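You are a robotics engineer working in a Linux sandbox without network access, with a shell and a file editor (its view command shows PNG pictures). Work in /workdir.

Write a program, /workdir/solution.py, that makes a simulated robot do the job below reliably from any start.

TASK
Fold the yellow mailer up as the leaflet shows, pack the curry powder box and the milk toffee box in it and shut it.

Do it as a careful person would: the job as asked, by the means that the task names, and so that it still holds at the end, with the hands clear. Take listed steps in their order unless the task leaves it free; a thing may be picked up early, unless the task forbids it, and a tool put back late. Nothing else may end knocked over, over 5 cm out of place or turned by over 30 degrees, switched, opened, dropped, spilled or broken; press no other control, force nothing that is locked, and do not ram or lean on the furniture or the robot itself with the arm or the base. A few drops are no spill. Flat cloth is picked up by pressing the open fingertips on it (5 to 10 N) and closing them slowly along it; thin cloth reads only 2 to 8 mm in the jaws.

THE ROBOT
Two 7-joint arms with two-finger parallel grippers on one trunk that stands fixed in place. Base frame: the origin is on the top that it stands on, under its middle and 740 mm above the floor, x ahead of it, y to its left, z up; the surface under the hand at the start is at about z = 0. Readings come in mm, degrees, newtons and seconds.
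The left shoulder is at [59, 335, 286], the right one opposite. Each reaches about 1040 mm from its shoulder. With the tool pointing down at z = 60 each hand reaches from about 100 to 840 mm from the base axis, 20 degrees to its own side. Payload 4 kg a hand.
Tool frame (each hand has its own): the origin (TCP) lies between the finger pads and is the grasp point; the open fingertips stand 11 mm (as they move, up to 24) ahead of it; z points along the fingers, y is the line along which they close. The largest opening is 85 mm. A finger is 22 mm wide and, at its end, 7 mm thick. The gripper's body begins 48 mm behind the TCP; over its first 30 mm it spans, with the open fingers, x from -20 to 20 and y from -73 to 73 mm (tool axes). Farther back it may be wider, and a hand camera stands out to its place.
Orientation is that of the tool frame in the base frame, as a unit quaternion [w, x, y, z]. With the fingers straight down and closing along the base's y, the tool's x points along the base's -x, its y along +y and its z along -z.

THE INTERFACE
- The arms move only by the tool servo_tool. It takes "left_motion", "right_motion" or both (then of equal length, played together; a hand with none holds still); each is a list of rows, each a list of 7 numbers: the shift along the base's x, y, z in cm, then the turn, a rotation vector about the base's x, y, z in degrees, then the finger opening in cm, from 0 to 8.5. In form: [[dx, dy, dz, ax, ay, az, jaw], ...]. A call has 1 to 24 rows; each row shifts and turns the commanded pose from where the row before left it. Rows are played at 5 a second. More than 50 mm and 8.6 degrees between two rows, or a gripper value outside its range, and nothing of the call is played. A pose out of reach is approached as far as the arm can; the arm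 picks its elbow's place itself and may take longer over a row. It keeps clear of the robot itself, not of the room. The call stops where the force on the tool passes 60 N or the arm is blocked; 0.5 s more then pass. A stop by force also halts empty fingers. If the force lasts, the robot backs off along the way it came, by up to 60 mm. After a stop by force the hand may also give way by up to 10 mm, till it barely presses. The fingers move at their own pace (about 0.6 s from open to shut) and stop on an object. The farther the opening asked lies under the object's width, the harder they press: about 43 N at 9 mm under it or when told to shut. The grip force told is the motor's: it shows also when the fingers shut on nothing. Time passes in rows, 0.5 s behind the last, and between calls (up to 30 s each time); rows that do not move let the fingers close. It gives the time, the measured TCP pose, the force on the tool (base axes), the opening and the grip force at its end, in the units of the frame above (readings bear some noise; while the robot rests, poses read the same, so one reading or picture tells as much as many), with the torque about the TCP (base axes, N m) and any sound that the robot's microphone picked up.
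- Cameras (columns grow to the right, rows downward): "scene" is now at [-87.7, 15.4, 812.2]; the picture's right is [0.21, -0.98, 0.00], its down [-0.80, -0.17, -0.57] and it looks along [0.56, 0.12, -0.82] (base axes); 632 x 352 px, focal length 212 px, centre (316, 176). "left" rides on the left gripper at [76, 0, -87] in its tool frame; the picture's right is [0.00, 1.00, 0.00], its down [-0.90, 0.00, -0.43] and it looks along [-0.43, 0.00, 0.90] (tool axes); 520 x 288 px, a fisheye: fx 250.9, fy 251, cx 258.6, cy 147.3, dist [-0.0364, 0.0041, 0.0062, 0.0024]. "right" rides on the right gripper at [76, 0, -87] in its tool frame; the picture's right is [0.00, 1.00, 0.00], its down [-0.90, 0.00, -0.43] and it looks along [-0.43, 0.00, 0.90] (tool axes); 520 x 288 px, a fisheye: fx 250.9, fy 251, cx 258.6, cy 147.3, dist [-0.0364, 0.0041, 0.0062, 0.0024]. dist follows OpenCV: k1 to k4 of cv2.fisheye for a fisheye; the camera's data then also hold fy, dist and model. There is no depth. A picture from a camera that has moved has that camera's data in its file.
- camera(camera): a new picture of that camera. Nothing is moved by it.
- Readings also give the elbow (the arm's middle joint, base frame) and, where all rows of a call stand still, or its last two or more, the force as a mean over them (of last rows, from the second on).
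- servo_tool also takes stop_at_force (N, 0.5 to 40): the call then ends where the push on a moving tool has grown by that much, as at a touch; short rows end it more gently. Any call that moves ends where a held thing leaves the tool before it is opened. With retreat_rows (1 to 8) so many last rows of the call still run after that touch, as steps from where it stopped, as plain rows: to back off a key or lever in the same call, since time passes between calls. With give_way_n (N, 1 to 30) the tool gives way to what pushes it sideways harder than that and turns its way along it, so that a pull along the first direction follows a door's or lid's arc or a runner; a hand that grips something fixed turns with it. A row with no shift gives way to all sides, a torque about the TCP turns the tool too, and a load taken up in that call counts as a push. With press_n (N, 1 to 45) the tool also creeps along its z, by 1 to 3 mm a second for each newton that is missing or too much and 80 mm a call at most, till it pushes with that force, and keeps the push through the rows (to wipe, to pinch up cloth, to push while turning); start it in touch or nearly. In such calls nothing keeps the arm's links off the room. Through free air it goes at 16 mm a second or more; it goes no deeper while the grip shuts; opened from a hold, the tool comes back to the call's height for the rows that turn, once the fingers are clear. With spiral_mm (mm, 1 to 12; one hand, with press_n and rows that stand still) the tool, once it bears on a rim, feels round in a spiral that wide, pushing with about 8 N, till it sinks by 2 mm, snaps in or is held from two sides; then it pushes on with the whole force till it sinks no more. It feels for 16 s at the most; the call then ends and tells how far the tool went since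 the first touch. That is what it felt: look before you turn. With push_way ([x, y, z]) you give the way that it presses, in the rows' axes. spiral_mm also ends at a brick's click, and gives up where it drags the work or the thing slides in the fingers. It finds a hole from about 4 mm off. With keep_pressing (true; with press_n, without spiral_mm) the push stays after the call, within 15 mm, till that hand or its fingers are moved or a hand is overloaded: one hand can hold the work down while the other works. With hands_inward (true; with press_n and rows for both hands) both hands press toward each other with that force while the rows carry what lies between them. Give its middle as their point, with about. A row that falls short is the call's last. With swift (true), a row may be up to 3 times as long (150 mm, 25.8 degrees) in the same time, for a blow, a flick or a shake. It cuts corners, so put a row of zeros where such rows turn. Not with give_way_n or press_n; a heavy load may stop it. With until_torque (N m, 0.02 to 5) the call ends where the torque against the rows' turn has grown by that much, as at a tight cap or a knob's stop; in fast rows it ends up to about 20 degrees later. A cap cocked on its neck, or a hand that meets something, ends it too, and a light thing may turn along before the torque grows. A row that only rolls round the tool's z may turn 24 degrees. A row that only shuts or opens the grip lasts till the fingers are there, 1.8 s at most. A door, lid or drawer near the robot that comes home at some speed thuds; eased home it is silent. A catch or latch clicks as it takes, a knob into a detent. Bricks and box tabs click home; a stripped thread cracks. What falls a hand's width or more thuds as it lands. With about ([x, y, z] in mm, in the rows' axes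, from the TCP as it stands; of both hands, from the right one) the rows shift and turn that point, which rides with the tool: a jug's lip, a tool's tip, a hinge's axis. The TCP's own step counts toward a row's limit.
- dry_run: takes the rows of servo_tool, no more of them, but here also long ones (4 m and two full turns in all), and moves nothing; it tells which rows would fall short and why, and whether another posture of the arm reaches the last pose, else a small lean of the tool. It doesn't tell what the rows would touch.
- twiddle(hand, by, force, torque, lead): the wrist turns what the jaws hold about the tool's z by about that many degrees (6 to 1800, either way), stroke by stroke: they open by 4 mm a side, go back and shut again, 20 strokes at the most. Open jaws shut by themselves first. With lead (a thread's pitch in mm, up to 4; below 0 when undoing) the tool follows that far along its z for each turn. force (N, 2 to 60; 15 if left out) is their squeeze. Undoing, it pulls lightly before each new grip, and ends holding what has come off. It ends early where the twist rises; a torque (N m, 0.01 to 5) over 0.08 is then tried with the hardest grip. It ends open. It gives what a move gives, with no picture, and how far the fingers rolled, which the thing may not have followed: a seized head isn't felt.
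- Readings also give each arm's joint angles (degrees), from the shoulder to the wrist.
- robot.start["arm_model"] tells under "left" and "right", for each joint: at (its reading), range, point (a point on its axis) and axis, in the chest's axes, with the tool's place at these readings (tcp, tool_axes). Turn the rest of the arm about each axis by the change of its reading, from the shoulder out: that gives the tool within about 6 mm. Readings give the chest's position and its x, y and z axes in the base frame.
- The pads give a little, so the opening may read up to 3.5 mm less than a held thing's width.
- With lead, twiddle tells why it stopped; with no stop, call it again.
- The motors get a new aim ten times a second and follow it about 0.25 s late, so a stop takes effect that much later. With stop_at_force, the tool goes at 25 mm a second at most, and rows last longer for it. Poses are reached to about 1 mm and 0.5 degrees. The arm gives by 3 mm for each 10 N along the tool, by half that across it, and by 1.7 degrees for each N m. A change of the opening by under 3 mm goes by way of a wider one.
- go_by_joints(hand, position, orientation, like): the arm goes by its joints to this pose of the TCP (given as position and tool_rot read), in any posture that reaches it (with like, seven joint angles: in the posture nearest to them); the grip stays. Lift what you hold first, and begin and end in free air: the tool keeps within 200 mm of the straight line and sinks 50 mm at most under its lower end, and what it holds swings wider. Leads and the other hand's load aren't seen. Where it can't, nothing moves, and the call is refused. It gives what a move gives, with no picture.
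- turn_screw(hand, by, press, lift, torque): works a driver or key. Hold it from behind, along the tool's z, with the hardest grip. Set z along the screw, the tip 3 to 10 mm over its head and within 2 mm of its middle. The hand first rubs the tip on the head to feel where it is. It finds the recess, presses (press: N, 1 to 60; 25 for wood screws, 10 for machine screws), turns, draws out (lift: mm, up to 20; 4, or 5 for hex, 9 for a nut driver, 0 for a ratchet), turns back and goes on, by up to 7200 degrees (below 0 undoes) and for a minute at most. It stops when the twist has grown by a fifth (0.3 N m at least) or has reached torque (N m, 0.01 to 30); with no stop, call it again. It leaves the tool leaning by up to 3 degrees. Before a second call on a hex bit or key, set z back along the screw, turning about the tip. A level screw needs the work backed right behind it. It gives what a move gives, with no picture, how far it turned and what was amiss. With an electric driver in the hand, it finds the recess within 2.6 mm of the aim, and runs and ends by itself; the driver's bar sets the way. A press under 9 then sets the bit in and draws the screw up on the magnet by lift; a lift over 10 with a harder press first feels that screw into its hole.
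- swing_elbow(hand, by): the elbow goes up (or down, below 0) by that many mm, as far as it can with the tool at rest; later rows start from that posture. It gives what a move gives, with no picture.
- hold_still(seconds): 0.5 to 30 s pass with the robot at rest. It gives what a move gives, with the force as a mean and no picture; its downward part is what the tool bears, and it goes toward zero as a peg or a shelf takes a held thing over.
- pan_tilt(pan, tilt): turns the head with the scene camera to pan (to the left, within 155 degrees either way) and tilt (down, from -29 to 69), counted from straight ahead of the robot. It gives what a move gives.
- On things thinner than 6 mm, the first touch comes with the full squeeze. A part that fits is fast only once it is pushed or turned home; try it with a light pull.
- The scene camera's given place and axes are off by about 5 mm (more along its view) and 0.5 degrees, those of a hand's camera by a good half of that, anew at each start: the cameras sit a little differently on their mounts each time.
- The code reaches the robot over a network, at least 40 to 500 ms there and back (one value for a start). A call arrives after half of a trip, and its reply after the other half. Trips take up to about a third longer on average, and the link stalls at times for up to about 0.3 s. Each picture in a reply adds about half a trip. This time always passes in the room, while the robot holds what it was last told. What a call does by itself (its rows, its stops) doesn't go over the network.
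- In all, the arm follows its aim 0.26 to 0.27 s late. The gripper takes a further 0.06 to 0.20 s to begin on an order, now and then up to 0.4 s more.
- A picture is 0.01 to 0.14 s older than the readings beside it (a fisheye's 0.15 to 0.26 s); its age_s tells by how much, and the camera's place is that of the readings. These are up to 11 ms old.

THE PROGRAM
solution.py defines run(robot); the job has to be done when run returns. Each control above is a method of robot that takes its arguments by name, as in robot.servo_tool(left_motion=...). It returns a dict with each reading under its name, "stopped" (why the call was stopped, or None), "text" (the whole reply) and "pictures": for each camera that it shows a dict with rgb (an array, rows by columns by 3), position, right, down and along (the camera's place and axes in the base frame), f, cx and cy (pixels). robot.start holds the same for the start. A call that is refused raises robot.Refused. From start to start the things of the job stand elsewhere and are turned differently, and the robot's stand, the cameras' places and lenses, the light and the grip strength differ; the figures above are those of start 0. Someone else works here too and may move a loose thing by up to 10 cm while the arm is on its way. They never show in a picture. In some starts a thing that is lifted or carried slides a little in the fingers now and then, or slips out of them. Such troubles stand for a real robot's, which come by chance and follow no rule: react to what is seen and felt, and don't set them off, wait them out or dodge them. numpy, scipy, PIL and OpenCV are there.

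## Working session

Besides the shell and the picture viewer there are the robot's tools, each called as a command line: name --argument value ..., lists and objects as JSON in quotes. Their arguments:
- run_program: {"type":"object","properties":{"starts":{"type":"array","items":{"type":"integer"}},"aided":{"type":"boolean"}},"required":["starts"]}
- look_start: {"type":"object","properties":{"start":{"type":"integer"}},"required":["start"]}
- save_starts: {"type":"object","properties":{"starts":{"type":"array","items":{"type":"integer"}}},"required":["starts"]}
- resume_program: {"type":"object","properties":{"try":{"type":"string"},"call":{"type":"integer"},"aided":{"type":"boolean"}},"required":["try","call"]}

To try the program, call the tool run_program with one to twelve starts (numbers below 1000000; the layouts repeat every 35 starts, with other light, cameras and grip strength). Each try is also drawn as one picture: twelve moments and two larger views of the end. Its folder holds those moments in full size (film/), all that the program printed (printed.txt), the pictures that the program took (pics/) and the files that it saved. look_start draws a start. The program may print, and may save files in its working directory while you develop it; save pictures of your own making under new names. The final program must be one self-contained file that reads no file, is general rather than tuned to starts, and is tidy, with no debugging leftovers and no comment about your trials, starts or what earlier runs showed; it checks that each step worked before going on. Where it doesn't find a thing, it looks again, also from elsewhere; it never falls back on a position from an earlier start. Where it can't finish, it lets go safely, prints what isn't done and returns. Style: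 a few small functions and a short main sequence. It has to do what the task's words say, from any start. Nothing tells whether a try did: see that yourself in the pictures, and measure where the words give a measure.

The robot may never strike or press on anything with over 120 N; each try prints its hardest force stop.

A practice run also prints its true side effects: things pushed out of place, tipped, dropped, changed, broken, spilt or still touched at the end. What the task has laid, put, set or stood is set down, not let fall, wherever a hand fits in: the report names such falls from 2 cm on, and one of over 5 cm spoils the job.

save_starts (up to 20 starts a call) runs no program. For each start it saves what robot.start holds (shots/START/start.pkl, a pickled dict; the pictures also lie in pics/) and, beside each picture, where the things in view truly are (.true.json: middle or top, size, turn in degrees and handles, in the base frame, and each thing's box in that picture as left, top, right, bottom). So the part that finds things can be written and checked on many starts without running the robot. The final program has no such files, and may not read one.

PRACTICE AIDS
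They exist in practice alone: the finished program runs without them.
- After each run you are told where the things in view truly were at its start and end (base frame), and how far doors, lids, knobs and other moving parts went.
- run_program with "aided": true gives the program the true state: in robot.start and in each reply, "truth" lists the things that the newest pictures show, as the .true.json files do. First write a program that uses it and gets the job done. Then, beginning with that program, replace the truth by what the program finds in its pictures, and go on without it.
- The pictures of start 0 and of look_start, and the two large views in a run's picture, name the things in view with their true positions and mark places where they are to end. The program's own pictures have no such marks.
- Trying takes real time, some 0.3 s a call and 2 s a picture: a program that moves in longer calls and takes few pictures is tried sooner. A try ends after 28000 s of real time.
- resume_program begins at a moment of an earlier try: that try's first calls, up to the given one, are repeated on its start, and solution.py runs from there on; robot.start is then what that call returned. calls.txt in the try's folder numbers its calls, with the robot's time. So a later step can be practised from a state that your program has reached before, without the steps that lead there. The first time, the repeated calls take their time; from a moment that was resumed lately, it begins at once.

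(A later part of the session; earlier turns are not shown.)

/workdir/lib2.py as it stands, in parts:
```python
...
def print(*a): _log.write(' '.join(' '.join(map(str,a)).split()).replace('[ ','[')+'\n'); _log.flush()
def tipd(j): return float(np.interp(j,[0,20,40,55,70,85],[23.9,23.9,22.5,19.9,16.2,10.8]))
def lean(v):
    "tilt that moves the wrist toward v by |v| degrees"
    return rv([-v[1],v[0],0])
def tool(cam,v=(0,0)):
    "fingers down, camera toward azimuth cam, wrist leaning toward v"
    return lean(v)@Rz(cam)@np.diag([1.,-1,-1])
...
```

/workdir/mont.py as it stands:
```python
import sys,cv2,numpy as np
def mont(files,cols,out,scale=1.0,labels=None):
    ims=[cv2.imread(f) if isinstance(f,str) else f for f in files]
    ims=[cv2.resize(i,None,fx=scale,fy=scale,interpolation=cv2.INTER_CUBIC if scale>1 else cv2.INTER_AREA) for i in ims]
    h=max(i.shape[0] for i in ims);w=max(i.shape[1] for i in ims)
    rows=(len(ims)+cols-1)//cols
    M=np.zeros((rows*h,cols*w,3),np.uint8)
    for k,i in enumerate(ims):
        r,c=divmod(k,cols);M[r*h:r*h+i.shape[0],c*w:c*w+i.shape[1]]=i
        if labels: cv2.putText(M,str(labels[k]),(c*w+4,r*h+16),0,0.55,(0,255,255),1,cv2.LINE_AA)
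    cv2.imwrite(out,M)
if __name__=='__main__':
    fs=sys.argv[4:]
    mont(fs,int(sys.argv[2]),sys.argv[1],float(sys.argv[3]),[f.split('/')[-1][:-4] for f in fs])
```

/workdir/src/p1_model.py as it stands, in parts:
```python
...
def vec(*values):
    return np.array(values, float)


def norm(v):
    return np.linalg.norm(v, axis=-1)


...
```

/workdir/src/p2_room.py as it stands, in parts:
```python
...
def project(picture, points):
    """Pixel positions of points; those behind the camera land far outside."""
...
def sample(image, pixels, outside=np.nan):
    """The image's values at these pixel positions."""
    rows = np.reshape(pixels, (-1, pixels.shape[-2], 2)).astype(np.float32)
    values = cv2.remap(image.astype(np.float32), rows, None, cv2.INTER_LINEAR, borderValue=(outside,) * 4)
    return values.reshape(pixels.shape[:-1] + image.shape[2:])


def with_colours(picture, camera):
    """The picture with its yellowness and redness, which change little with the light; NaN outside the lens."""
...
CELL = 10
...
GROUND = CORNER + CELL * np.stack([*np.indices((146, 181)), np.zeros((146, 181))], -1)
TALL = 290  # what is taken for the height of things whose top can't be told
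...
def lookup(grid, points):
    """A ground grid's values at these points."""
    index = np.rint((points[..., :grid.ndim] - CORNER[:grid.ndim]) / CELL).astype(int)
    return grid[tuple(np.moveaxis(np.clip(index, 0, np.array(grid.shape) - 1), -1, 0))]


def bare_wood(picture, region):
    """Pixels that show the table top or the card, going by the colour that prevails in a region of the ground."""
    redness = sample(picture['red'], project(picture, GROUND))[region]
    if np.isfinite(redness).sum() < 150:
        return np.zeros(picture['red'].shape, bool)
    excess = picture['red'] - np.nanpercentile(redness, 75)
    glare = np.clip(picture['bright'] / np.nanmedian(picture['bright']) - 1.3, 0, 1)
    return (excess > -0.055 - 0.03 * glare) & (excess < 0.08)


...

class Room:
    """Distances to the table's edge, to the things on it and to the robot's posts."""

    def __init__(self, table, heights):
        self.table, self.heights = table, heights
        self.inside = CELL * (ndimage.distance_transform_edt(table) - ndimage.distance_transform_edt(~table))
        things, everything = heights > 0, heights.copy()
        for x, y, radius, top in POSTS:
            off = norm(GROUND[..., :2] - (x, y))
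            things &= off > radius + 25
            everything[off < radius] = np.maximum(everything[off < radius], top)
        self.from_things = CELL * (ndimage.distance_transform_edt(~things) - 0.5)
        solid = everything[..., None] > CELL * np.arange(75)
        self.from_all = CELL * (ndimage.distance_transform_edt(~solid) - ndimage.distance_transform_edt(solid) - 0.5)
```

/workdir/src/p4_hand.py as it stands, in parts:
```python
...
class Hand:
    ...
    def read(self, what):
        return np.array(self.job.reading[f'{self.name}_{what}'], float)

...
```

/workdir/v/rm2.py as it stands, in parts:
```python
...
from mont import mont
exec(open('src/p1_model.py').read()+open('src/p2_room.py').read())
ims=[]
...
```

View /workdir/v/rm.png

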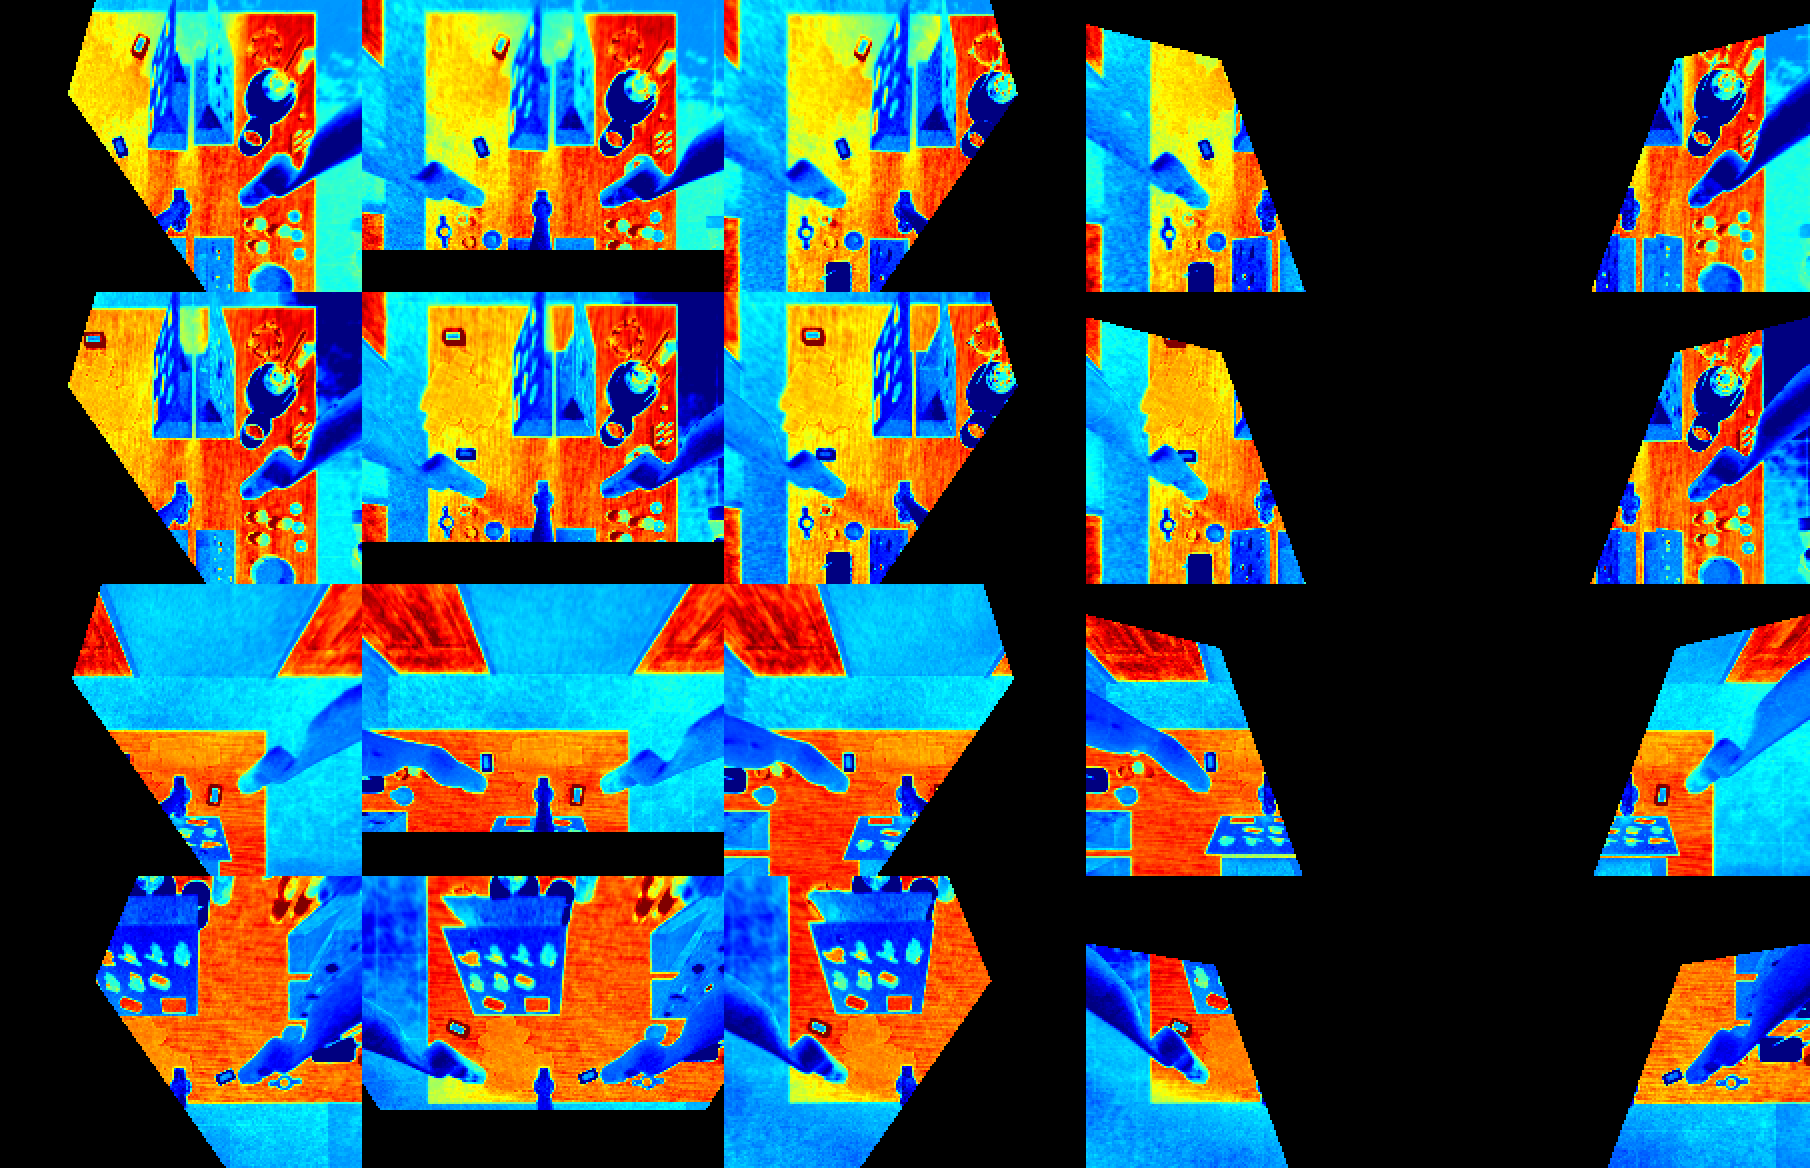

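```bash
cd /workdir; ls runs/062*/ runs/062*/pics | head -60; ls runs/063*/pics | wc -l; cat runs/062*/log.txt | tail -32 | cut -c1-170
```

```text
runs/062_start12/:
calls.txt
film
film.png
log.txt
pics
printed.txt
s085l.png
s091l.png
solution.py

runs/062_start12/pics:
203_scene.json
203_scene.png
267_scene.json
267_scene.png
274_scene.json
274_scene.png
276_scene.json
276_scene.png
278_scene.json
278_scene.png
280_scene.json
280_scene.png
282_scene.json
282_scene.png
284_scene.json
284_scene.png
286_scene.json
286_scene.png
288_scene.json
288_scene.png
290_scene.json
290_scene.png
292_scene.json
292_scene.png
293_left.json
293_left.png
297_scene.json
297_scene.png
299_left.json
299_left.png
8
57 down R[84 3 5] f[0 1 6] j2.9 | rbe=86 rfe=86 B=81 F=89 lfe=84 | m[-4.4 0.7 2. ] yaw-108
58 down R[83 3 4] f[-1 1 8] j2.9 | B=82 F=91 | m[-4.4 0.7 2. ] yaw-108
60 braced R[83 3 4] f[0 0 8] j2.9 | | m[-4.4 0.7 2. ] yaw-108
63 over L[-80 -2 70] f[0 -1 2] j55.2 | lt=15 li=57 lo=90 lfe=90 lbe=90
64 over L[-75 -3 47] f[1 1 2] j38.8 | lt=12 li=110
65 over L[-79 -3 35] f[2 0 0] j28.8 | li=137
66 tilt L[-79 25 28] f[3 -1 2] j32.6 | li=135 lt=19 rbe=88 | m[-0.6 1.9 2. ] yaw-109
tab [90.4, 19.5, 134.9] [59.2 12.7] FB 91.5 83.0 ears 90.1 89.8 grip 2.5
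68 shut L[-85 25 26] f[3 -1 0] j11.0 | li=124 lt=53 | m[-0.7 1.9 2. ] yaw-110
tab [90.5, 53.6, 123.4] [79.7 4.5] FB 91.5 83.1 ears 90.1 90.0 grip 11.0
70 ease L[-85 26 28] f[2 -1 0] j14.2 | li=122 | m[-0.7 1.9 2. ] yaw-110
tab [90.4, 53.8, 121.5] [77.9 4.6] FB 91.5 83.0 ears 90.0 89.9 grip 0.2
72 palm L[-85 26 14] f[1 0 2] j14.2 | lt=55 | m[-0.7 1.9 2. ] yaw-110
tab [90.4, 55.1, 121.3] [79. 4.4] FB 91.5 83.0 ears 90.0 89.9 grip 0.7
74 press L[-85 26 12] f[3 0 14] j14.2 | li=108 lt=70 | m[-0.7 1.9 2. ] yaw-110
tab [89.8, 69.6, 107.7] [79.2 3. ] FB 91.5 82.9 ears 89.5 89.5 grip 0.9
76 press L[-86 26 11] f[3 -3 24] j14.2 | | m[-0.7 1.9 2. ] yaw-110
tab [89.8, 69.9, 107.5] [79.3 3. ] FB 91.5 82.9 ears 89.5 89.5 grip 0.9
78 press L[-86 26 11] f[7 -5 39] j14.2 | | m[-0.7 1.9 2. ] yaw-110
tab [89.8, 70.3, 107.2] [79.4 2.9] FB 91.5 82.8 ears 89.5 89.4 grip 2.1
80 squeeze L[-86 26 11] f[7 -5 41] j12.2 | | m[-1. 2.8 2. ] yaw-110
tab [89.8, 70.2, 107.5] [79.6 2.9] FB 91.5 82.7 ears 89.5 89.5 grip 3.4
82 squeeze L[-85 26 11] f[8 -4 41] j11.7 | | m[-1. 2.8 1. ] yaw-110
tab [90.0, 70.2, 107.7] [79.8 2.9] FB 91.5 82.6 ears 89.5 89.5 grip 13.0
84 squeeze L[-87 26 10] f[7 -4 40] j9.6 | rbe=86 lt=73 | m[-1.9 2.5 2. ] yaw-110
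tab [89.9, 73.4, 106.8] [82.2 2.5] FB 91.5 82.5 ears 89.5 89.5 grip 26.0
87 ease L[-87 26 10] f[3 -2 27] j9.6 | li=104 lt=76 | m[-1.9 2.5 2. ] yaw-110
>> heard: click
CLICK
88 open L[-86 27 12] f[-1 -1 8] j23.6 | li=95 lt=84 | m[-1.9 2.5 2. ] yaw-110
89 SIDE L[-81 -13 80] f[-1 0 0] j23.6 | lt=82 | m[-1.6 1.6 2. ] yaw-110
tab [89.6, 82.3, 96.9] [80.9 1.5] FB 91.5 82.5 ears 89.4 89.4 grip 0.1
```

```bash
cd /workdir; python mont.py v/a.png 2 1.5 runs/062_start12/pics/299_left.png runs/062_start12/pics/293_left.png runs/062_start12/pics/203_scene.png runs/062_start12/pics/297_scene.png; cat runs/062_start12/pics/299_left.json; ls runs/*/pics/*_left.png runs/*/pics/*_right.png | wc -l
```

```text
{"position": [342.4, 444.9, 186.7], "right": [0.322, 0.9467, -0.0027], "down": [0.858, -0.2906, 0.4236], "along": [0.4002, -0.1386, -0.9058], "f": 250.9, "cx": 258.6, "cy": 147.3, "fy": 251.0, "dist": [-0.0364, 0.0041, 0.0062, 0.0024], "model": "fisheye", "age_s": 0.177}137
```

View /workdir/v/a.png

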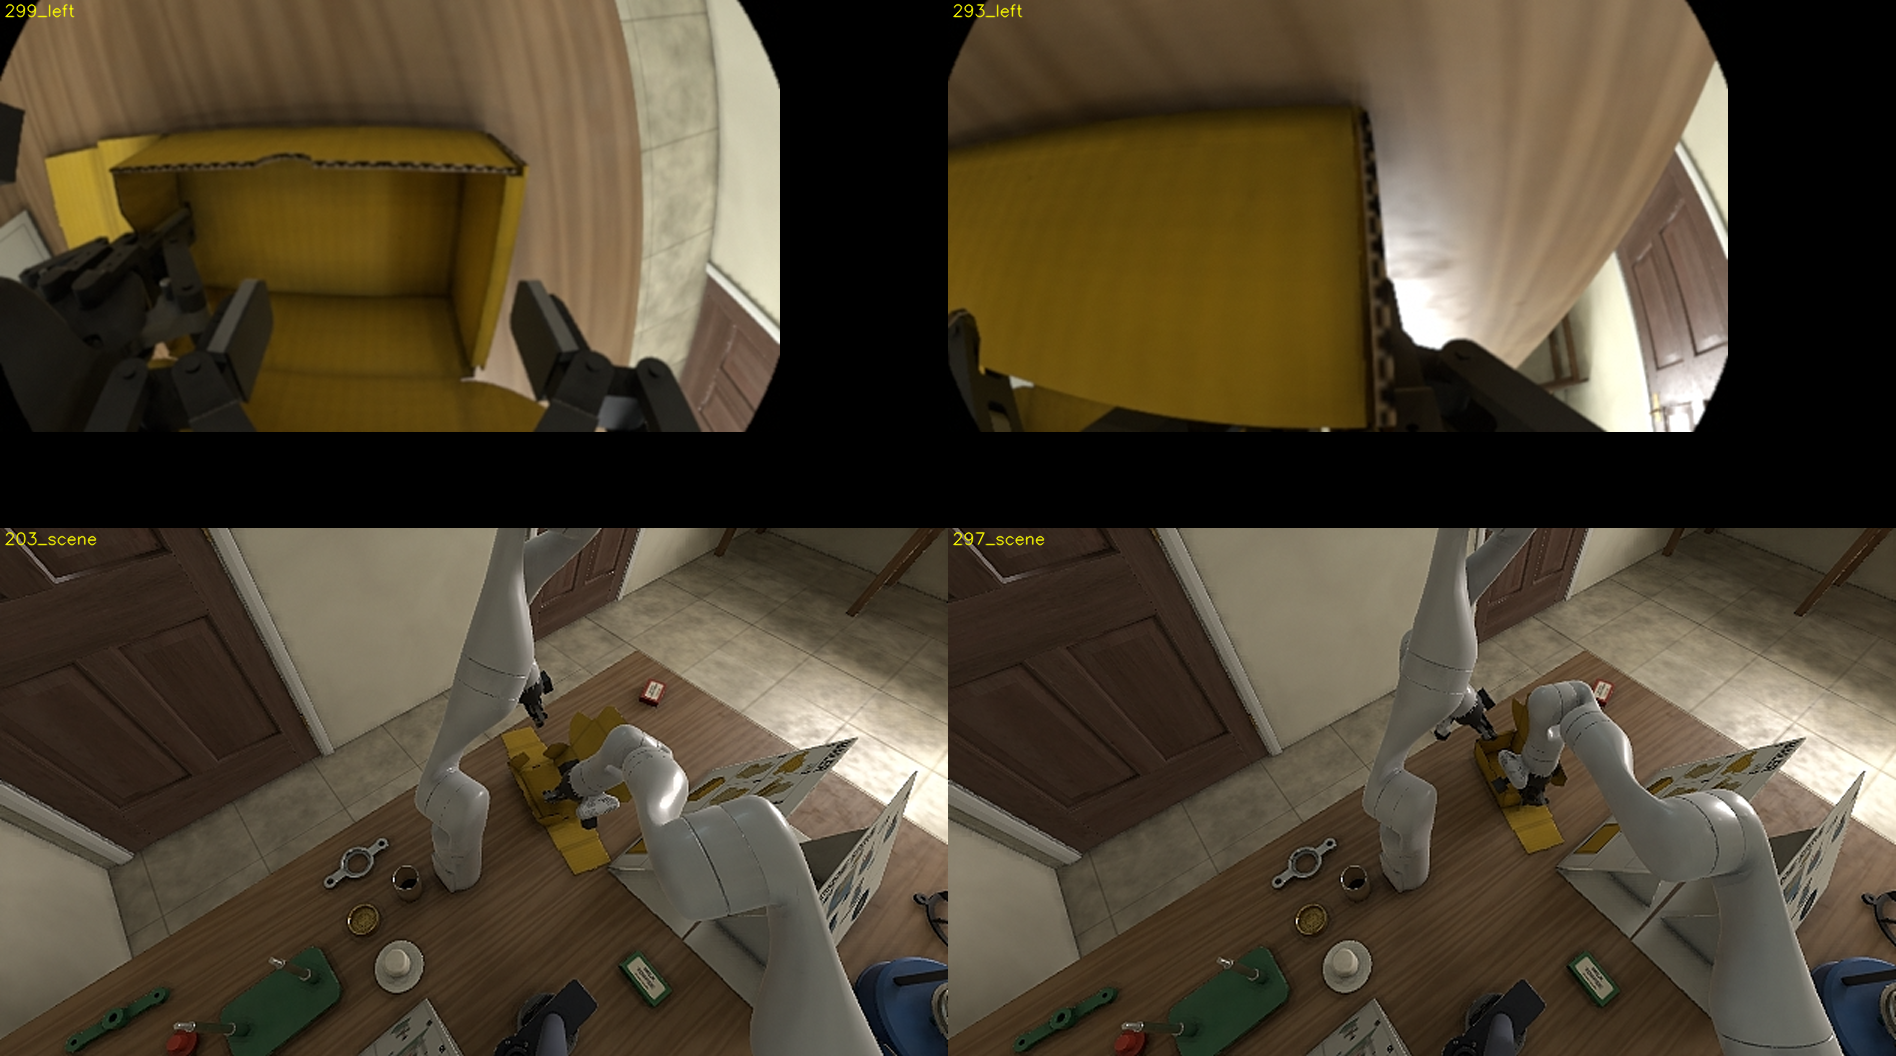

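```bash
cd /workdir; cut -c1-140 runs/063_start12/log.txt | head -90; echo; cut -c1-140 runs/062_start12/log.txt | head -42
```

```text
3 grip R[213 219 0] f[-1 0 1] j48.0 | | m[466. 427. 2.] yaw-174
11 stroke166 L[127 -2 3] f[-3 1 11] | | m[87.4 -10.2 2. ] yaw-172
at [378. 428. -172.]
13 STATION |
st hold r cam 90 lean [0. 15.] bad 0 other=33
st pry l cam 90 lean [0. 0.] bad 0
st front l cam 180 lean [15. -5.] bad 0 other=25
21 hold R[-13 18 7] f[7 11 31] | | m[-2.5 -3.7 2. ] yaw-172
24 touch L[25 -131 0] f[1 -1 3] |
29 edge L[25 -123 0] f[2 -16 2] |
38 pry L[24 -90 42] f[-1 -5 3] | F=64
39 rel L[26 -112 50] f[0 0 1] | F=29
41 front L[24 -99 24] f[1 -4 -1] | F=47
42 front L[24 -69 47] f[0 -2 -2] | F=84
43 front L[24 -32 46] f[0 -3 1] | F=121
44 front L[24 -19 36] f[1 -8 5] | F=139 rfe=-8 lfe=-8
45 front L[24 -16 33] f[3 -8 11] | F=144 rfe=-20 lfe=-20
46 rel L[23 -41 73] f[0 0 0] | F=75 rfe=-6 lfe=-6
46 FRONT |
50 pinch L[0 -62 11] f[-1 -1 1] j2.7 | F=90 | m[1.6 -10.3 2. ] yaw-172
53 slid L[-2 -52 83] f[-1 1 0] j49.8 | F=75
[370. 402. -110.]
elbow right 15 [153.0, -66.7, 600.1] [71.8 41.3 23.6 99.8 -60.5 37. -89.4]
st hold r cam 45 lean [30. 0.] bad 0 other=39 card=31
st pry l cam 90 lean [0. 0.] bad 0
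st scoop l cam 0 lean [0. 0.] bad 0 other=39
st pull l cam 0 lean [0. 0.] bad 0
60 hold R[53 9 6] f[9 -1 26] | | m[-3.2 -0.1 2. ] yaw-110
63 touch L[0 284 0] f[0 -1 2] |
67 edge L[-1 278 4] f[-3 10 0] |
82 pry L[-1 247 90] f[-2 9 5] | Tk=10 Lid=32 | m[-1.5 -1.6 2. ] yaw-110
83 rel L[0 264 92] f[0 1 0] | Tk=1 Lid=8 | m[-1.5 -1.6 2. ] yaw-110
85 scoop L[1 162 112] f[-1 1 -1] j50.7 | Tk=6 Lid=36 B=15
86 pinch L[0 172 106] f[0 2 1] j3.3 | Tk=11 Lid=40
96 pull95 170 L[0 55 171] f[0 3 -11] j3.2 | Tk=-13 Lid=12 B=82
98 rel L[-1 75 219] f[1 0 1] j29.9 | B=34 Tk=1 Lid=16 | m[-2.2 0.3 2. ] yaw-110
98 PULLED | | m[-2.2 0.3 2. ] yaw-110
st hold r cam 180 lean [5. 0.] bad 0 other=30 card=32
st back l cam 180 lean [0. 0.] bad 0 other=30
104 hold R[118 -10 8] f[14 0 32] | | m[-4.4 0.5 2. ] yaw-110
106 back L[35 280 100] f[0 0 0] |
107 back L[35 251 14] f[0 0 0] |
108 back L[35 140 14] f[0 0 -1] | Lid=20 B=50
109 back L[34 115 20] f[0 1 0] | B=59 Lid=22
110 back L[36 85 37] f[1 0 1] | B=71 Lid=24
111 back L[34 75 44] f[0 1 0] | B=75
112 back L[35 61 49] f[-1 3 -1] | ro=3 B=88 Lid=18 | m[-1.5 -1.6 6. ] yaw-109 tilt3
113 back L[35 44 49] f[0 3 -1] | B=107 | m[-2.1 -2.9 5. ] yaw-109 tilt2
114 back L[35 32 46] f[0 3 0] | ro=0 B=118 | m[-2.1 -2.9 2. ] yaw-109 tilt1
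115 back L[35 25 42] f[-1 4 1] | B=127 | m[-2.1 -2.9 2. ] yaw-109
116 back L[35 20 37] f[-1 1 2] | B=135 | m[-2.1 -2.9 2. ] yaw-109
117 back L[35 17 34] f[-2 5 6] | rbe=-3 B=138 lbe=-2 | m[-2.1 -2.9 2. ] yaw-109
119 rel L[36 144 60] f[0 0 0] | rbe=-1 B=70 lbe=-1 | m[-2.1 -2.9 2. ] yaw-109
119 BACK | | m[-2.1 -2.9 2. ] yaw-109
st hold l cam 180 lean [-15. 0.] bad 0 other=31 card=32
st earF r cam 270 lean [10. 5.] bad 0 other=37
st earB r cam 270 lean [5. -5.] bad 19 other=23 room=14 card=26
129 hold L[-36 3 5] f[4 -2 24] |
131 earF R[57 -44 27] f[3 0 3] | rfe=7 F=97 B=66 | m[-7.1 11.3 2. ] yaw-100
133 rel R[57 -21 87] f[0 0 0] | F=75 | m[-8.1 17.3 2. ] yaw-96
>> right hand out of reach, approached as far as the arm can: row 10 (row 10: joint 7 at its end (1 is at the shoulder); short by 7.0 mm and
139 earB R[114 50 25] f[0 0 1] | rbe=51 B=74
>> right hand out of reach, approached as far as the arm can: row 1 (row 1: joint 7 at its end (1 is at the shoulder); short by 4.0 mm and 0
>> right hand out of reach, approached as far as the arm can: row 2 (row 2: the arm would meet the robot's body; short by 17.0 mm and 0.0 de

1 START | F=58 rfe=81 rbe=77 B=52 lbe=79 lfe=79
8 pinch L[-20 -61 11] f[0 0 1] j2.9 | F=90 B=54 Lid=14 | m[-1. -9.8 2. ] yaw-108
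11 slid L[-19 -51 83] f[-1 0 0] j50.2 | F=75
[404. 369. -108.]
st hold r cam 0 lean [15. 0.] bad 20 other=31 card=32
st pry l cam 0 lean [0. 0.] bad 0
st scoop l cam 270 lean [0. 0.] bad 0
st raise l cam 270 lean [0. 0.] bad 2
st die l cam 270 lean [0. 0.] bad 0 other=31
18 hold R[34 1 5] f[9 0 25] | | m[-2.2 0.3 2. ] yaw-108
21 touch L[-233 -25 0] f[0 0 0] |
24 edge L[-227 -25 2] f[-9 0 0] |
25 up L[-226 -25 8] f[-7 1 1] | lo=2
26 up L[-226 -25 15] f[-8 2 0] | li=4 lt=4
27 up L[-224 -25 21] f[-8 0 1] | li=10 lt=10 lo=0
28 up L[-221 -26 27] f[-7 0 2] | li=12 lt=12
29 up L[-219 -26 31] f[-9 -1 2] | li=15 lt=14
30 up L[-216 -26 37] f[-8 0 4] | li=22
31 up L[-212 -26 42] f[-8 -1 3] | li=28
32 up L[-207 -25 47] f[-7 0 6] | li=36 lt=13
33 rel L[-236 -26 48] f[-1 -1 0] | li=13 lt=-1
36 scoop L[-186 -6 17] f[-2 -2 0] j50.6 | li=17 lt=2
37 scoop L[-166 -6 32] f[-2 0 -1] j49.9 | li=25 lt=7 lo=8
38 pinch L[-163 -4 31] f[4 0 0] j3.0 | li=40 lt=13 lo=11
39 raise L[-159 -3 42] f[-1 -1 0] j3.0 | li=36 lo=20
40 raise L[-137 -4 70] f[0 2 0] j3.0 | li=25 lt=6 lo=48
41 raise L[-107 -5 84] f[-1 3 0] j3.3 | li=16 lt=2 lo=75 lfe=84 | m[-2.2 0.3 2. ] yaw-108
42 raise L[-88 -6 86] f[-1 2 -4] j3.3 | li=11 lt=-0 F=73 lo=90 lfe=89 lbe=89 | m[-1.9 -0.6 2. ] yaw-107
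45 RAISED L[-107 -5 126] f[0 0 0] j30.1 | li=18 lt=1 lfe=80 lbe=79 lo=42 | m[-2.2 0.3 2. ] yaw-107
49 land R[89 1 63] f[0 -1 1] j85.3 |
50 draw R[90 2 55] f[0 -1 5] j29.9 | rbe=76 Lid=9 B=78 F=76
51 up R[90 2 81] f[0 0 -2] j29.9 | rbe=74 rfe=79 Lid=12 lo=39
54 astride R[90 3 18] f[-1 1 1] j36.2 | B=68
55 pinch R[84 2 18] f[1 1 3] j2.9 | rfe=85 rbe=85 F=74 | m[-4.4 0.7 2. ] yaw-108
56 down R[82 2 13] f[1 0 8] j2.9 | rfe=88 rbe=88 F=79 B=72 | m[-4.4 0.7 2. ] yaw-108
57 down R[84 3 5] f[0 1 6] j2.9 | rbe=86 rfe=86 B=81 F=89 lfe=84 | m[-4.4 0.7 2. ] yaw-108
58 down R[83 3 4] f[-1 1 8] j2.9 | B=82 F=91 | m[-4.4 0.7 2. ] yaw-108
60 braced R[83 3 4] f[0 0 8] j2.9 | | m[-4.4 0.7 2. ] yaw-108
63 over L[-80 -2 70] f[0 -1 2] j55.2 | lt=15 li=57 lo=90 lfe=90 lbe=90
64 over L[-75 -3 47] f[1 1 2] j38.8 | lt=12 li=110
65 over L[-79 -3 35] f[2 0 0] j28.8 | li=137
66 tilt L[-79 25 28] f[3 -1 2] j32.6 | li=135 lt=19 rbe=88 | m[-0.6 1.9 2. ] yaw-109
```

```bash
cd /workdir; cat > v/g.py <<'EOF'
import glob,json,numpy as np
for s in [*range(0,14),*range(15,20),*range(21,35),49]:
    T={}
    for f in glob.glob(f'shots/{s}/**/*.true.json',recursive=True):
        j=json.load(open(f)); j=j['things'] if isinstance(j,dict) and 'things' in j else j
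        for t in j: T[t['name']]=t
    o=f'{s:2d}'
    for n in ('yellow mailer','curry powder box','milk toffee box'):
        t=T.get(n)
        if not t: o+='  ?'; continue
        c=t['centre']; o+=f"  ({c[0]:.0f},{c[1]:.0f},{t['yaw']:.0f})"
        if n[0]=='c' and c[0]>700:
            d=np.array(c[:2])-(60,335); o+=f" r={np.hypot(*d):.0f} off={abs((t['yaw']-np.degrees(np.arctan2(d[1],d[0]))+90)%180-90):.0f}"
    print(o)
EOF
python v/g.py
```

```text
 0  (608,417,174)  (795,200,-25) r=747 off=15  (302,297,-159)
 1  (209,39,96)  (188,-357,165)  (214,454,40)
 2  (494,417,62)  (858,375,176) r=799 off=7  (304,313,-95)
 3  (537,423,-175)  (851,400,-31) r=794 off=36  (282,203,-18)
 4  (536,469,-149)  (910,434,114) r=856 off=73  (228,349,129)
 5  (491,438,-176)  (904,441,-110) r=851 off=63  (230,393,71)
 6  (557,417,-163)  (828,441,41) r=775 off=33  (316,311,-67)
 7  (468,426,-179)  (834,400,-84) r=777 off=89  (274,319,-6)
 8  (489,398,-146)  (817,449,73) r=766 off=64  (258,362,-55)
 9  (605,432,-138)  (882,366,-32) r=823 off=34  (199,357,-169)
10  (502,420,-175)  (901,486,138) r=854 off=52  (261,271,94)
11  (519,473,-171)  (830,377,27) r=771 off=24  (328,256,-27)
12  (466,427,-174)  (843,416,21) r=787 off=15  (213,219,-95)
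13  (208,60,88)  (192,-253,26)  (4,233,-176)
15  (92,-134,-90)  (230,150,-115)  (201,-301,-126)
16  (516,400,145)  (832,425,157) r=777 off=30  (233,448,138)
17  (533,414,169)  (836,290,56) r=777 off=59  (200,463,-125)
18  (178,22,64)  (-2,-220,-34)  (243,423,-20)
19  (83,163,-78)  (285,420,-114)  (49,-218,113)
21  (482,437,162)  (862,284,114) r=804 off=62  (229,295,-20)
22  (504,444,-170)  (847,288,12) r=788 off=15  (271,282,-29)
23  (197,-58,111)  (234,-411,-158)  (59,191,-74)
24  (183,21,95)  (-1,-167,172)  (161,282,-178)
25  (536,473,155)  (804,441,-89) r=752 off=83  (228,382,88)
26  (491,462,165)  (838,321,10) r=778 off=11  (262,289,15)
27  (536,416,-155)  (852,371,-123) r=793 off=54  (248,328,29)
28  (491,494,171)  (776,373,-61) r=717 off=64  (208,316,99)
29  (594,440,177)  (875,454,45) r=824 off=37  (263,281,-146)
30  (562,458,-148)  (813,455,122) r=763 off=67  (242,350,-144)
31  (587,476,-170)  (886,273,13) r=828 off=17  (200,439,46)
32  (184,-144,74)  (259,-370,-33)  (20,140,-16)
33  (164,2,114)  (173,344,18)  (192,-334,81)
34  (585,411,-151)  (883,298,-59) r=824 off=56  (244,332,-16)
49  (511,444,177)  (892,246,40) r=837 off=46  (222,335,-136)
```

```bash
cd /workdir; python - <<'EOF'
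s=open('src/p2_room.py').read()
a=s.index('def bare_wood'); b=s.index('class Room')
s=s[:a]+'''def bare_wood(picture, known):
    """Pixels that show the table top or the card: those that join, in like colour, ground cells known to be such."""
    pixels = project(picture, GROUND)
    redness = sample(picture['red'], pixels)[known]
    if np.isfinite(redness).sum() < 150:
        return np.zeros(picture['red'].shape, bool)
    excess = picture['red'] - np.nanmedian(redness)
    glare = np.clip(picture['bright'] / np.nanmedian(sample(picture['bright'], pixels)[known]) - 1.3, 0, 1)
    labels, count = ndimage.label(ndimage.binary_opening((excess > -0.05 - 0.03 * glare) & (excess < 0.08)))
    on_known = ndimage.map_coordinates(labels, pixels[known].T[::-1], order=0)
    return (labels > 0) & (np.bincount(on_known, minlength=count + 1) > 15)[labels]


def map_room(pictures, goods):
    """The table is the hull of the wood; a thing on it may reach up to where a picture sees wood through it."""
    known = (GROUND[..., 0] > 70) & (norm(GROUND) < 280)
    for _ in range(2):
        woods = [bare_wood(p, known) for p in pictures]
        seen = sum(sample(wood, project(p, GROUND), 0) > 0.5 for p, wood in zip(pictures, woods)) > 0
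        labels = ndimage.label(ndimage.binary_opening(seen, iterations=2))[0]
        known = labels == np.bincount(labels[known & (labels > 0)]).argmax()
    hull = cv2.convexHull(cv2.findNonZero(known.astype(np.uint8)))
    table = cv2.fillConvexPoly(np.zeros(known.shape, np.uint8), hull, 1) > 0
    heights = np.where(ndimage.binary_erosion(table, iterations=2), TALL, 0)
    for picture, wood in zip(pictures, woods):
        eye = picture['position']
        for z in range(0, int(min(TALL, eye[2] - 30)), CELL):
            points = GROUND[heights > z] + z * Z
            on_table = lookup(table, eye + (points - eye) * eye[2] / (eye[2] - z))
            through = on_table & (sample(wood, project(picture, points), 0) > 0.5)
            heights[heights > z] = np.where(through, z, heights[heights > z])
    for place in goods:
        heights[norm(GROUND[..., :2] - place[:2]) < 80] = 0
    return Room(table, ndimage.grey_opening(heights, 2))


'''+s[b:]
open('src/p2_room.py','w').write(s)
EOF
cat > v/rm.py <<'EOF'
import sys,pickle,cv2,time,numpy as np
sys.path.insert(0,'/workdir')
from mont import mont
exec(open('src/p1_model.py').read()+open('src/p2_room.py').read())
ims=[]
for s in (0,25,24,19):
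    o=pickle.load(open(f'runs/064_start{s}/survey.pkl','rb'))
    pics=[with_colours(p,c) for r in o[:4]+o[6:] for c,p in r['pictures'].items()]
    pics=[pics[i] for i in range(len(pics)) if i>2 or pics[i]['camera']=='scene']
    T={t['name']:t for r in o for t in r['truth']}
    t=time.time(); room=map_room(pics,[vec(*T[n]['centre']) for n in('curry powder box','milk toffee box')]); print(time.time()-t); H=room.heights; table=room.table
    pickle.dump((table,H),open(f'v/room{s}.pkl','wb'))
    ortho=np.nanmedian([sample(p['rgb'],project(p,GROUND)) for p in pics[1:4]],0); ortho=np.nan_to_num(ortho)[...,::-1]
    ortho=(ortho*min(2.5,110/ortho[table].mean())).clip(0,255).astype(np.uint8)
    hm=cv2.applyColorMap((H/290*255).astype(np.uint8),cv2.COLORMAP_JET); hm[~table]=0
    for a in (ortho,hm): ims.append(cv2.resize(a[::-1,::-1].copy(),None,fx=2.5,fy=2.5,interpolation=cv2.INTER_NEAREST))
mont(ims,4,'v/rm.png',1)
EOF
python -W ignore v/rm.py 2>&1 | tail
```

```text
1.8260436058044434
2.0597357749938965
1.3838582038879395
1.6414978504180908
```

View /workdir/v/rm.png

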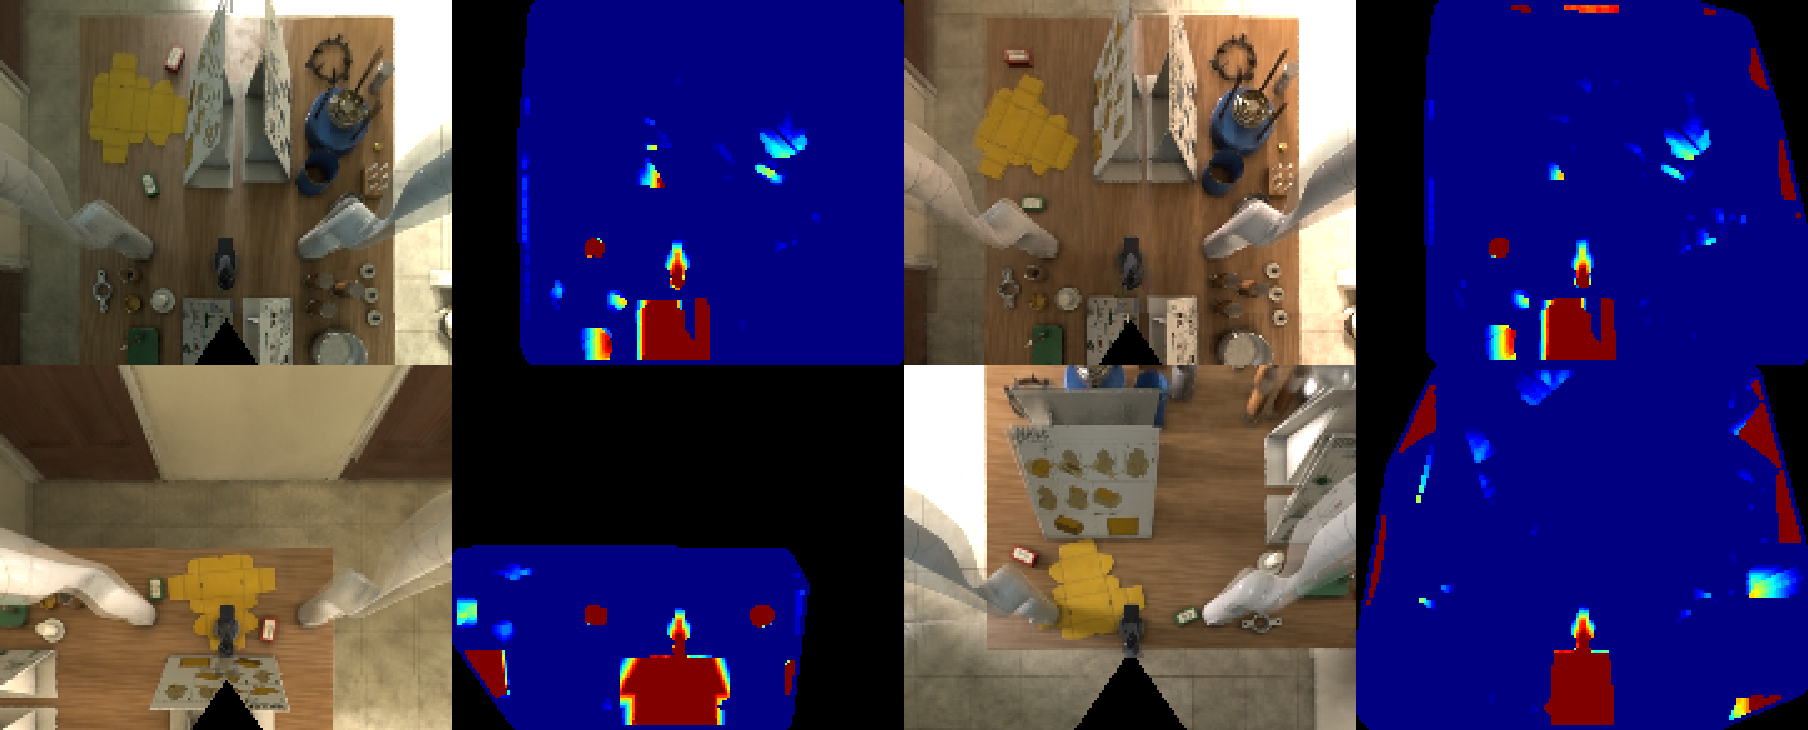

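```bash
cd /workdir; cat > v/sv.py <<'EOF'
import sys,pickle,cv2,numpy as np
sys.path.insert(0,'/workdir')
from mont import mont
ims=[]
for s in (0,25,24,19):
    o=pickle.load(open(f'runs/064_start{s}/survey.pkl','rb'))
    for r in o[6:]:
        for p in r['pictures'].values(): ims.append(p['rgb'][...,::-1].copy())
mont(ims,4,'v/sv.png',0.8)
EOF
python v/sv.py; sed -i "s/o\[:4\]+o\[6:\]/o[:4]/" v/rm.py; python -W ignore v/rm.py; python mont.py v/a.png 1 0.9 v/sv.png v/rm.png
```

```text
1.6379928588867188
1.8483119010925293
1.7508184909820557
1.8601126670837402
```

View /workdir/v/a.png

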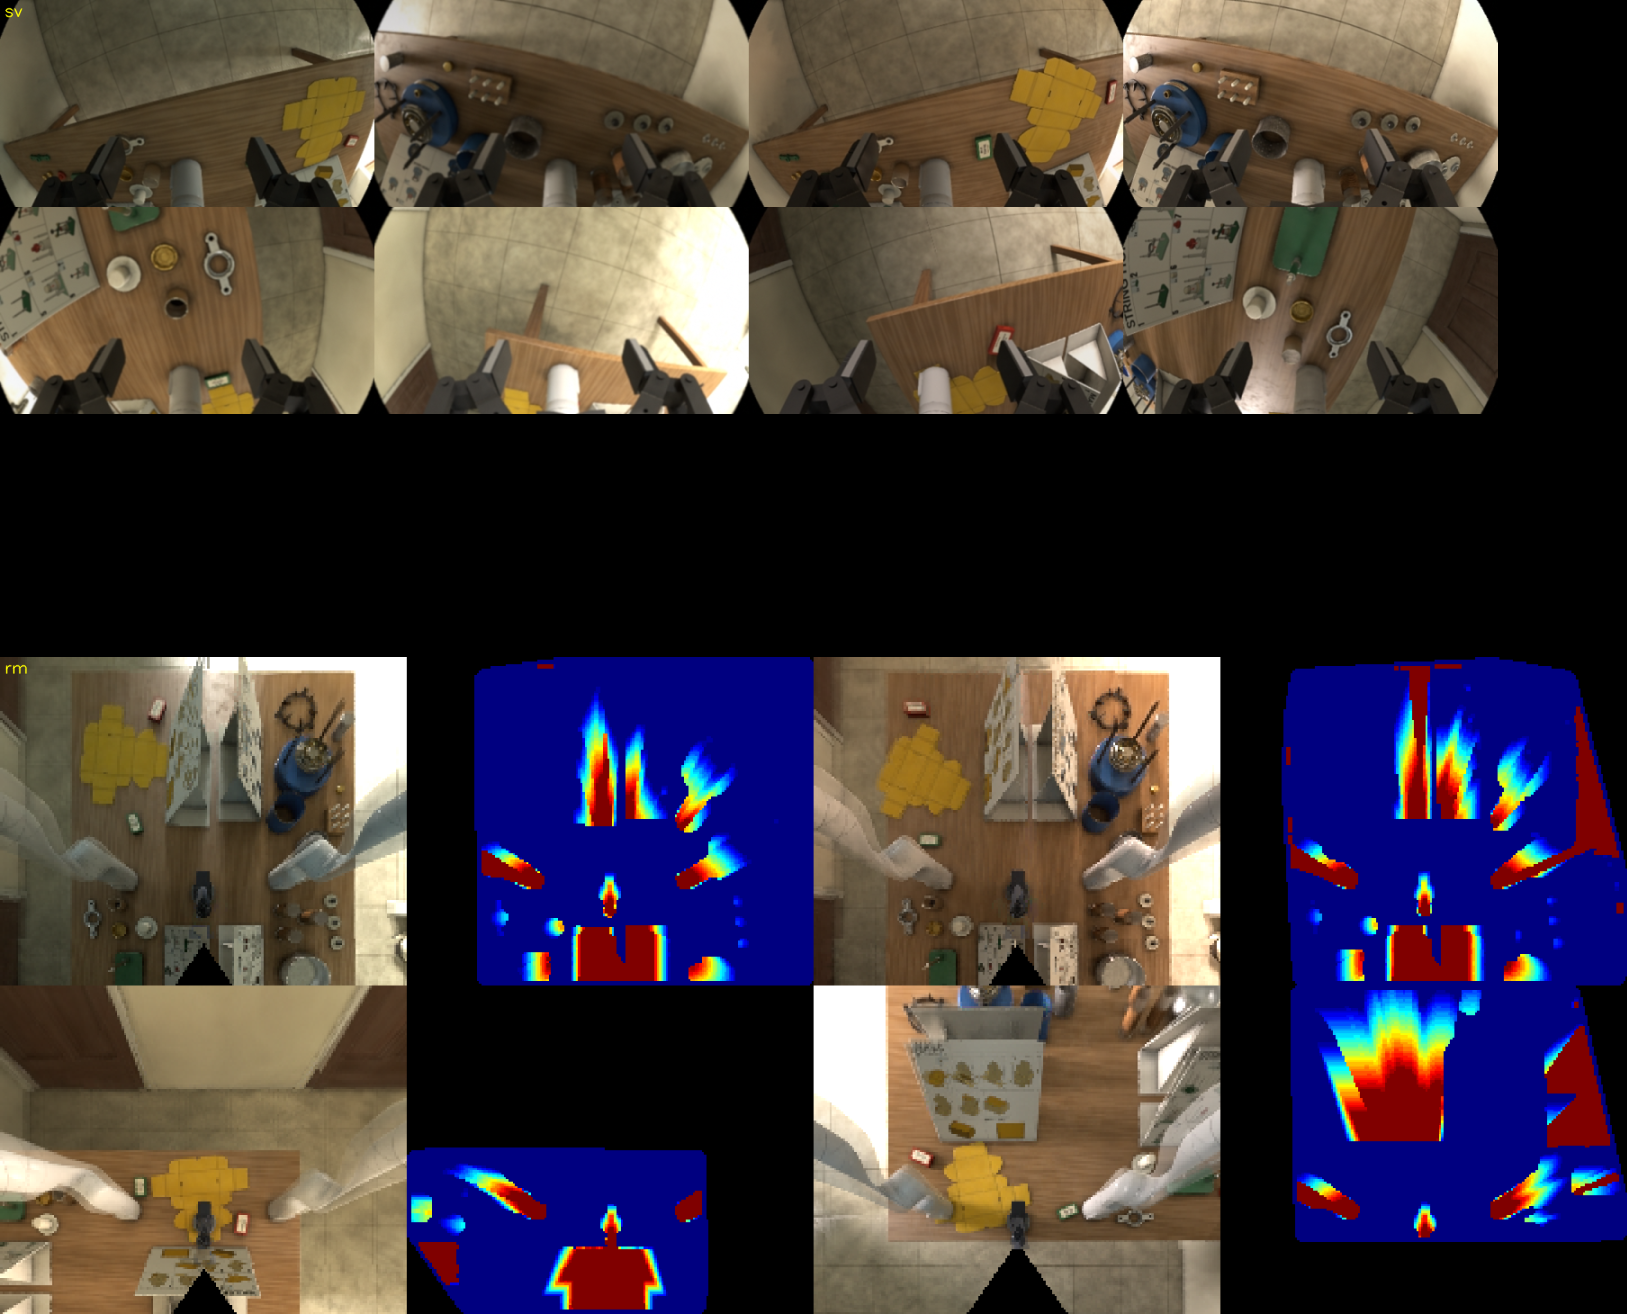

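```bash
cd /workdir; python - <<'EOF'
s=open('src/p2_room.py').read()
s=s.replace('''    excess = picture['red'] - np.nanmedian(redness)
    glare = np.clip(picture['bright'] / np.nanmedian(sample(picture['bright'], pixels)[known]) - 1.3, 0, 1)
    labels, count = ndimage.label(ndimage.binary_opening((excess > -0.05 - 0.03 * glare) & (excess < 0.08)))
''','''    excess = picture['red'] - np.nanpercentile(redness, 65)
    labels, count = ndimage.label(ndimage.binary_opening((excess > -0.05) & (excess < 0.08), iterations=2))
''')
s=s.replace('''    for _ in range(2):
        woods = [bare_wood(p, known) for p in pictures]
        seen = sum(sample(wood, project(p, GROUND), 0) > 0.5 for p, wood in zip(pictures, woods)) > 0
''','''    for used in ([p for p in pictures if p['camera'] == 'scene'], pictures):
        woods = [bare_wood(p, known) for p in used]
        seen = sum(sample(wood, project(p, GROUND), 0) > 0.5 for p, wood in zip(used, woods)) > 0
''')
s=s.replace("    return Room(table, ndimage","    global WOODS; WOODS = woods\n    return Room(table, ndimage")
open('src/p2_room.py','w').write(s)
s=open('v/rm.py').read()
s=s.replace("o[:4]","o[:4]+o[6:]").replace("    ortho=np.nanm","""    for i in (2,4,5):
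        a=pics[i]['rgb'][...,::-1].copy(); a[WOODS[i],2]=200; W.append(a)
    ortho=np.nanm""").replace("ims=[]","ims=[];W=[]")+"mont(W,6,'v/sv.png',0.48)\n"
open('v/rm.py','w').write(s)
EOF
python -W ignore v/rm.py; python - <<'EOF'
import cv2,numpy as np
a,b=cv2.imread('/workdir/v/sv.png'),cv2.imread('/workdir/v/rm.png'); w=min(a.shape[1],b.shape[1]); cv2.imwrite('/workdir/v/a.png',np.r_[a[:,:w],b[:,:w]])
EOF
```

```text
2.4512178897857666
1.9850959777832031
1.7959177494049072
1.9081528186798096
```

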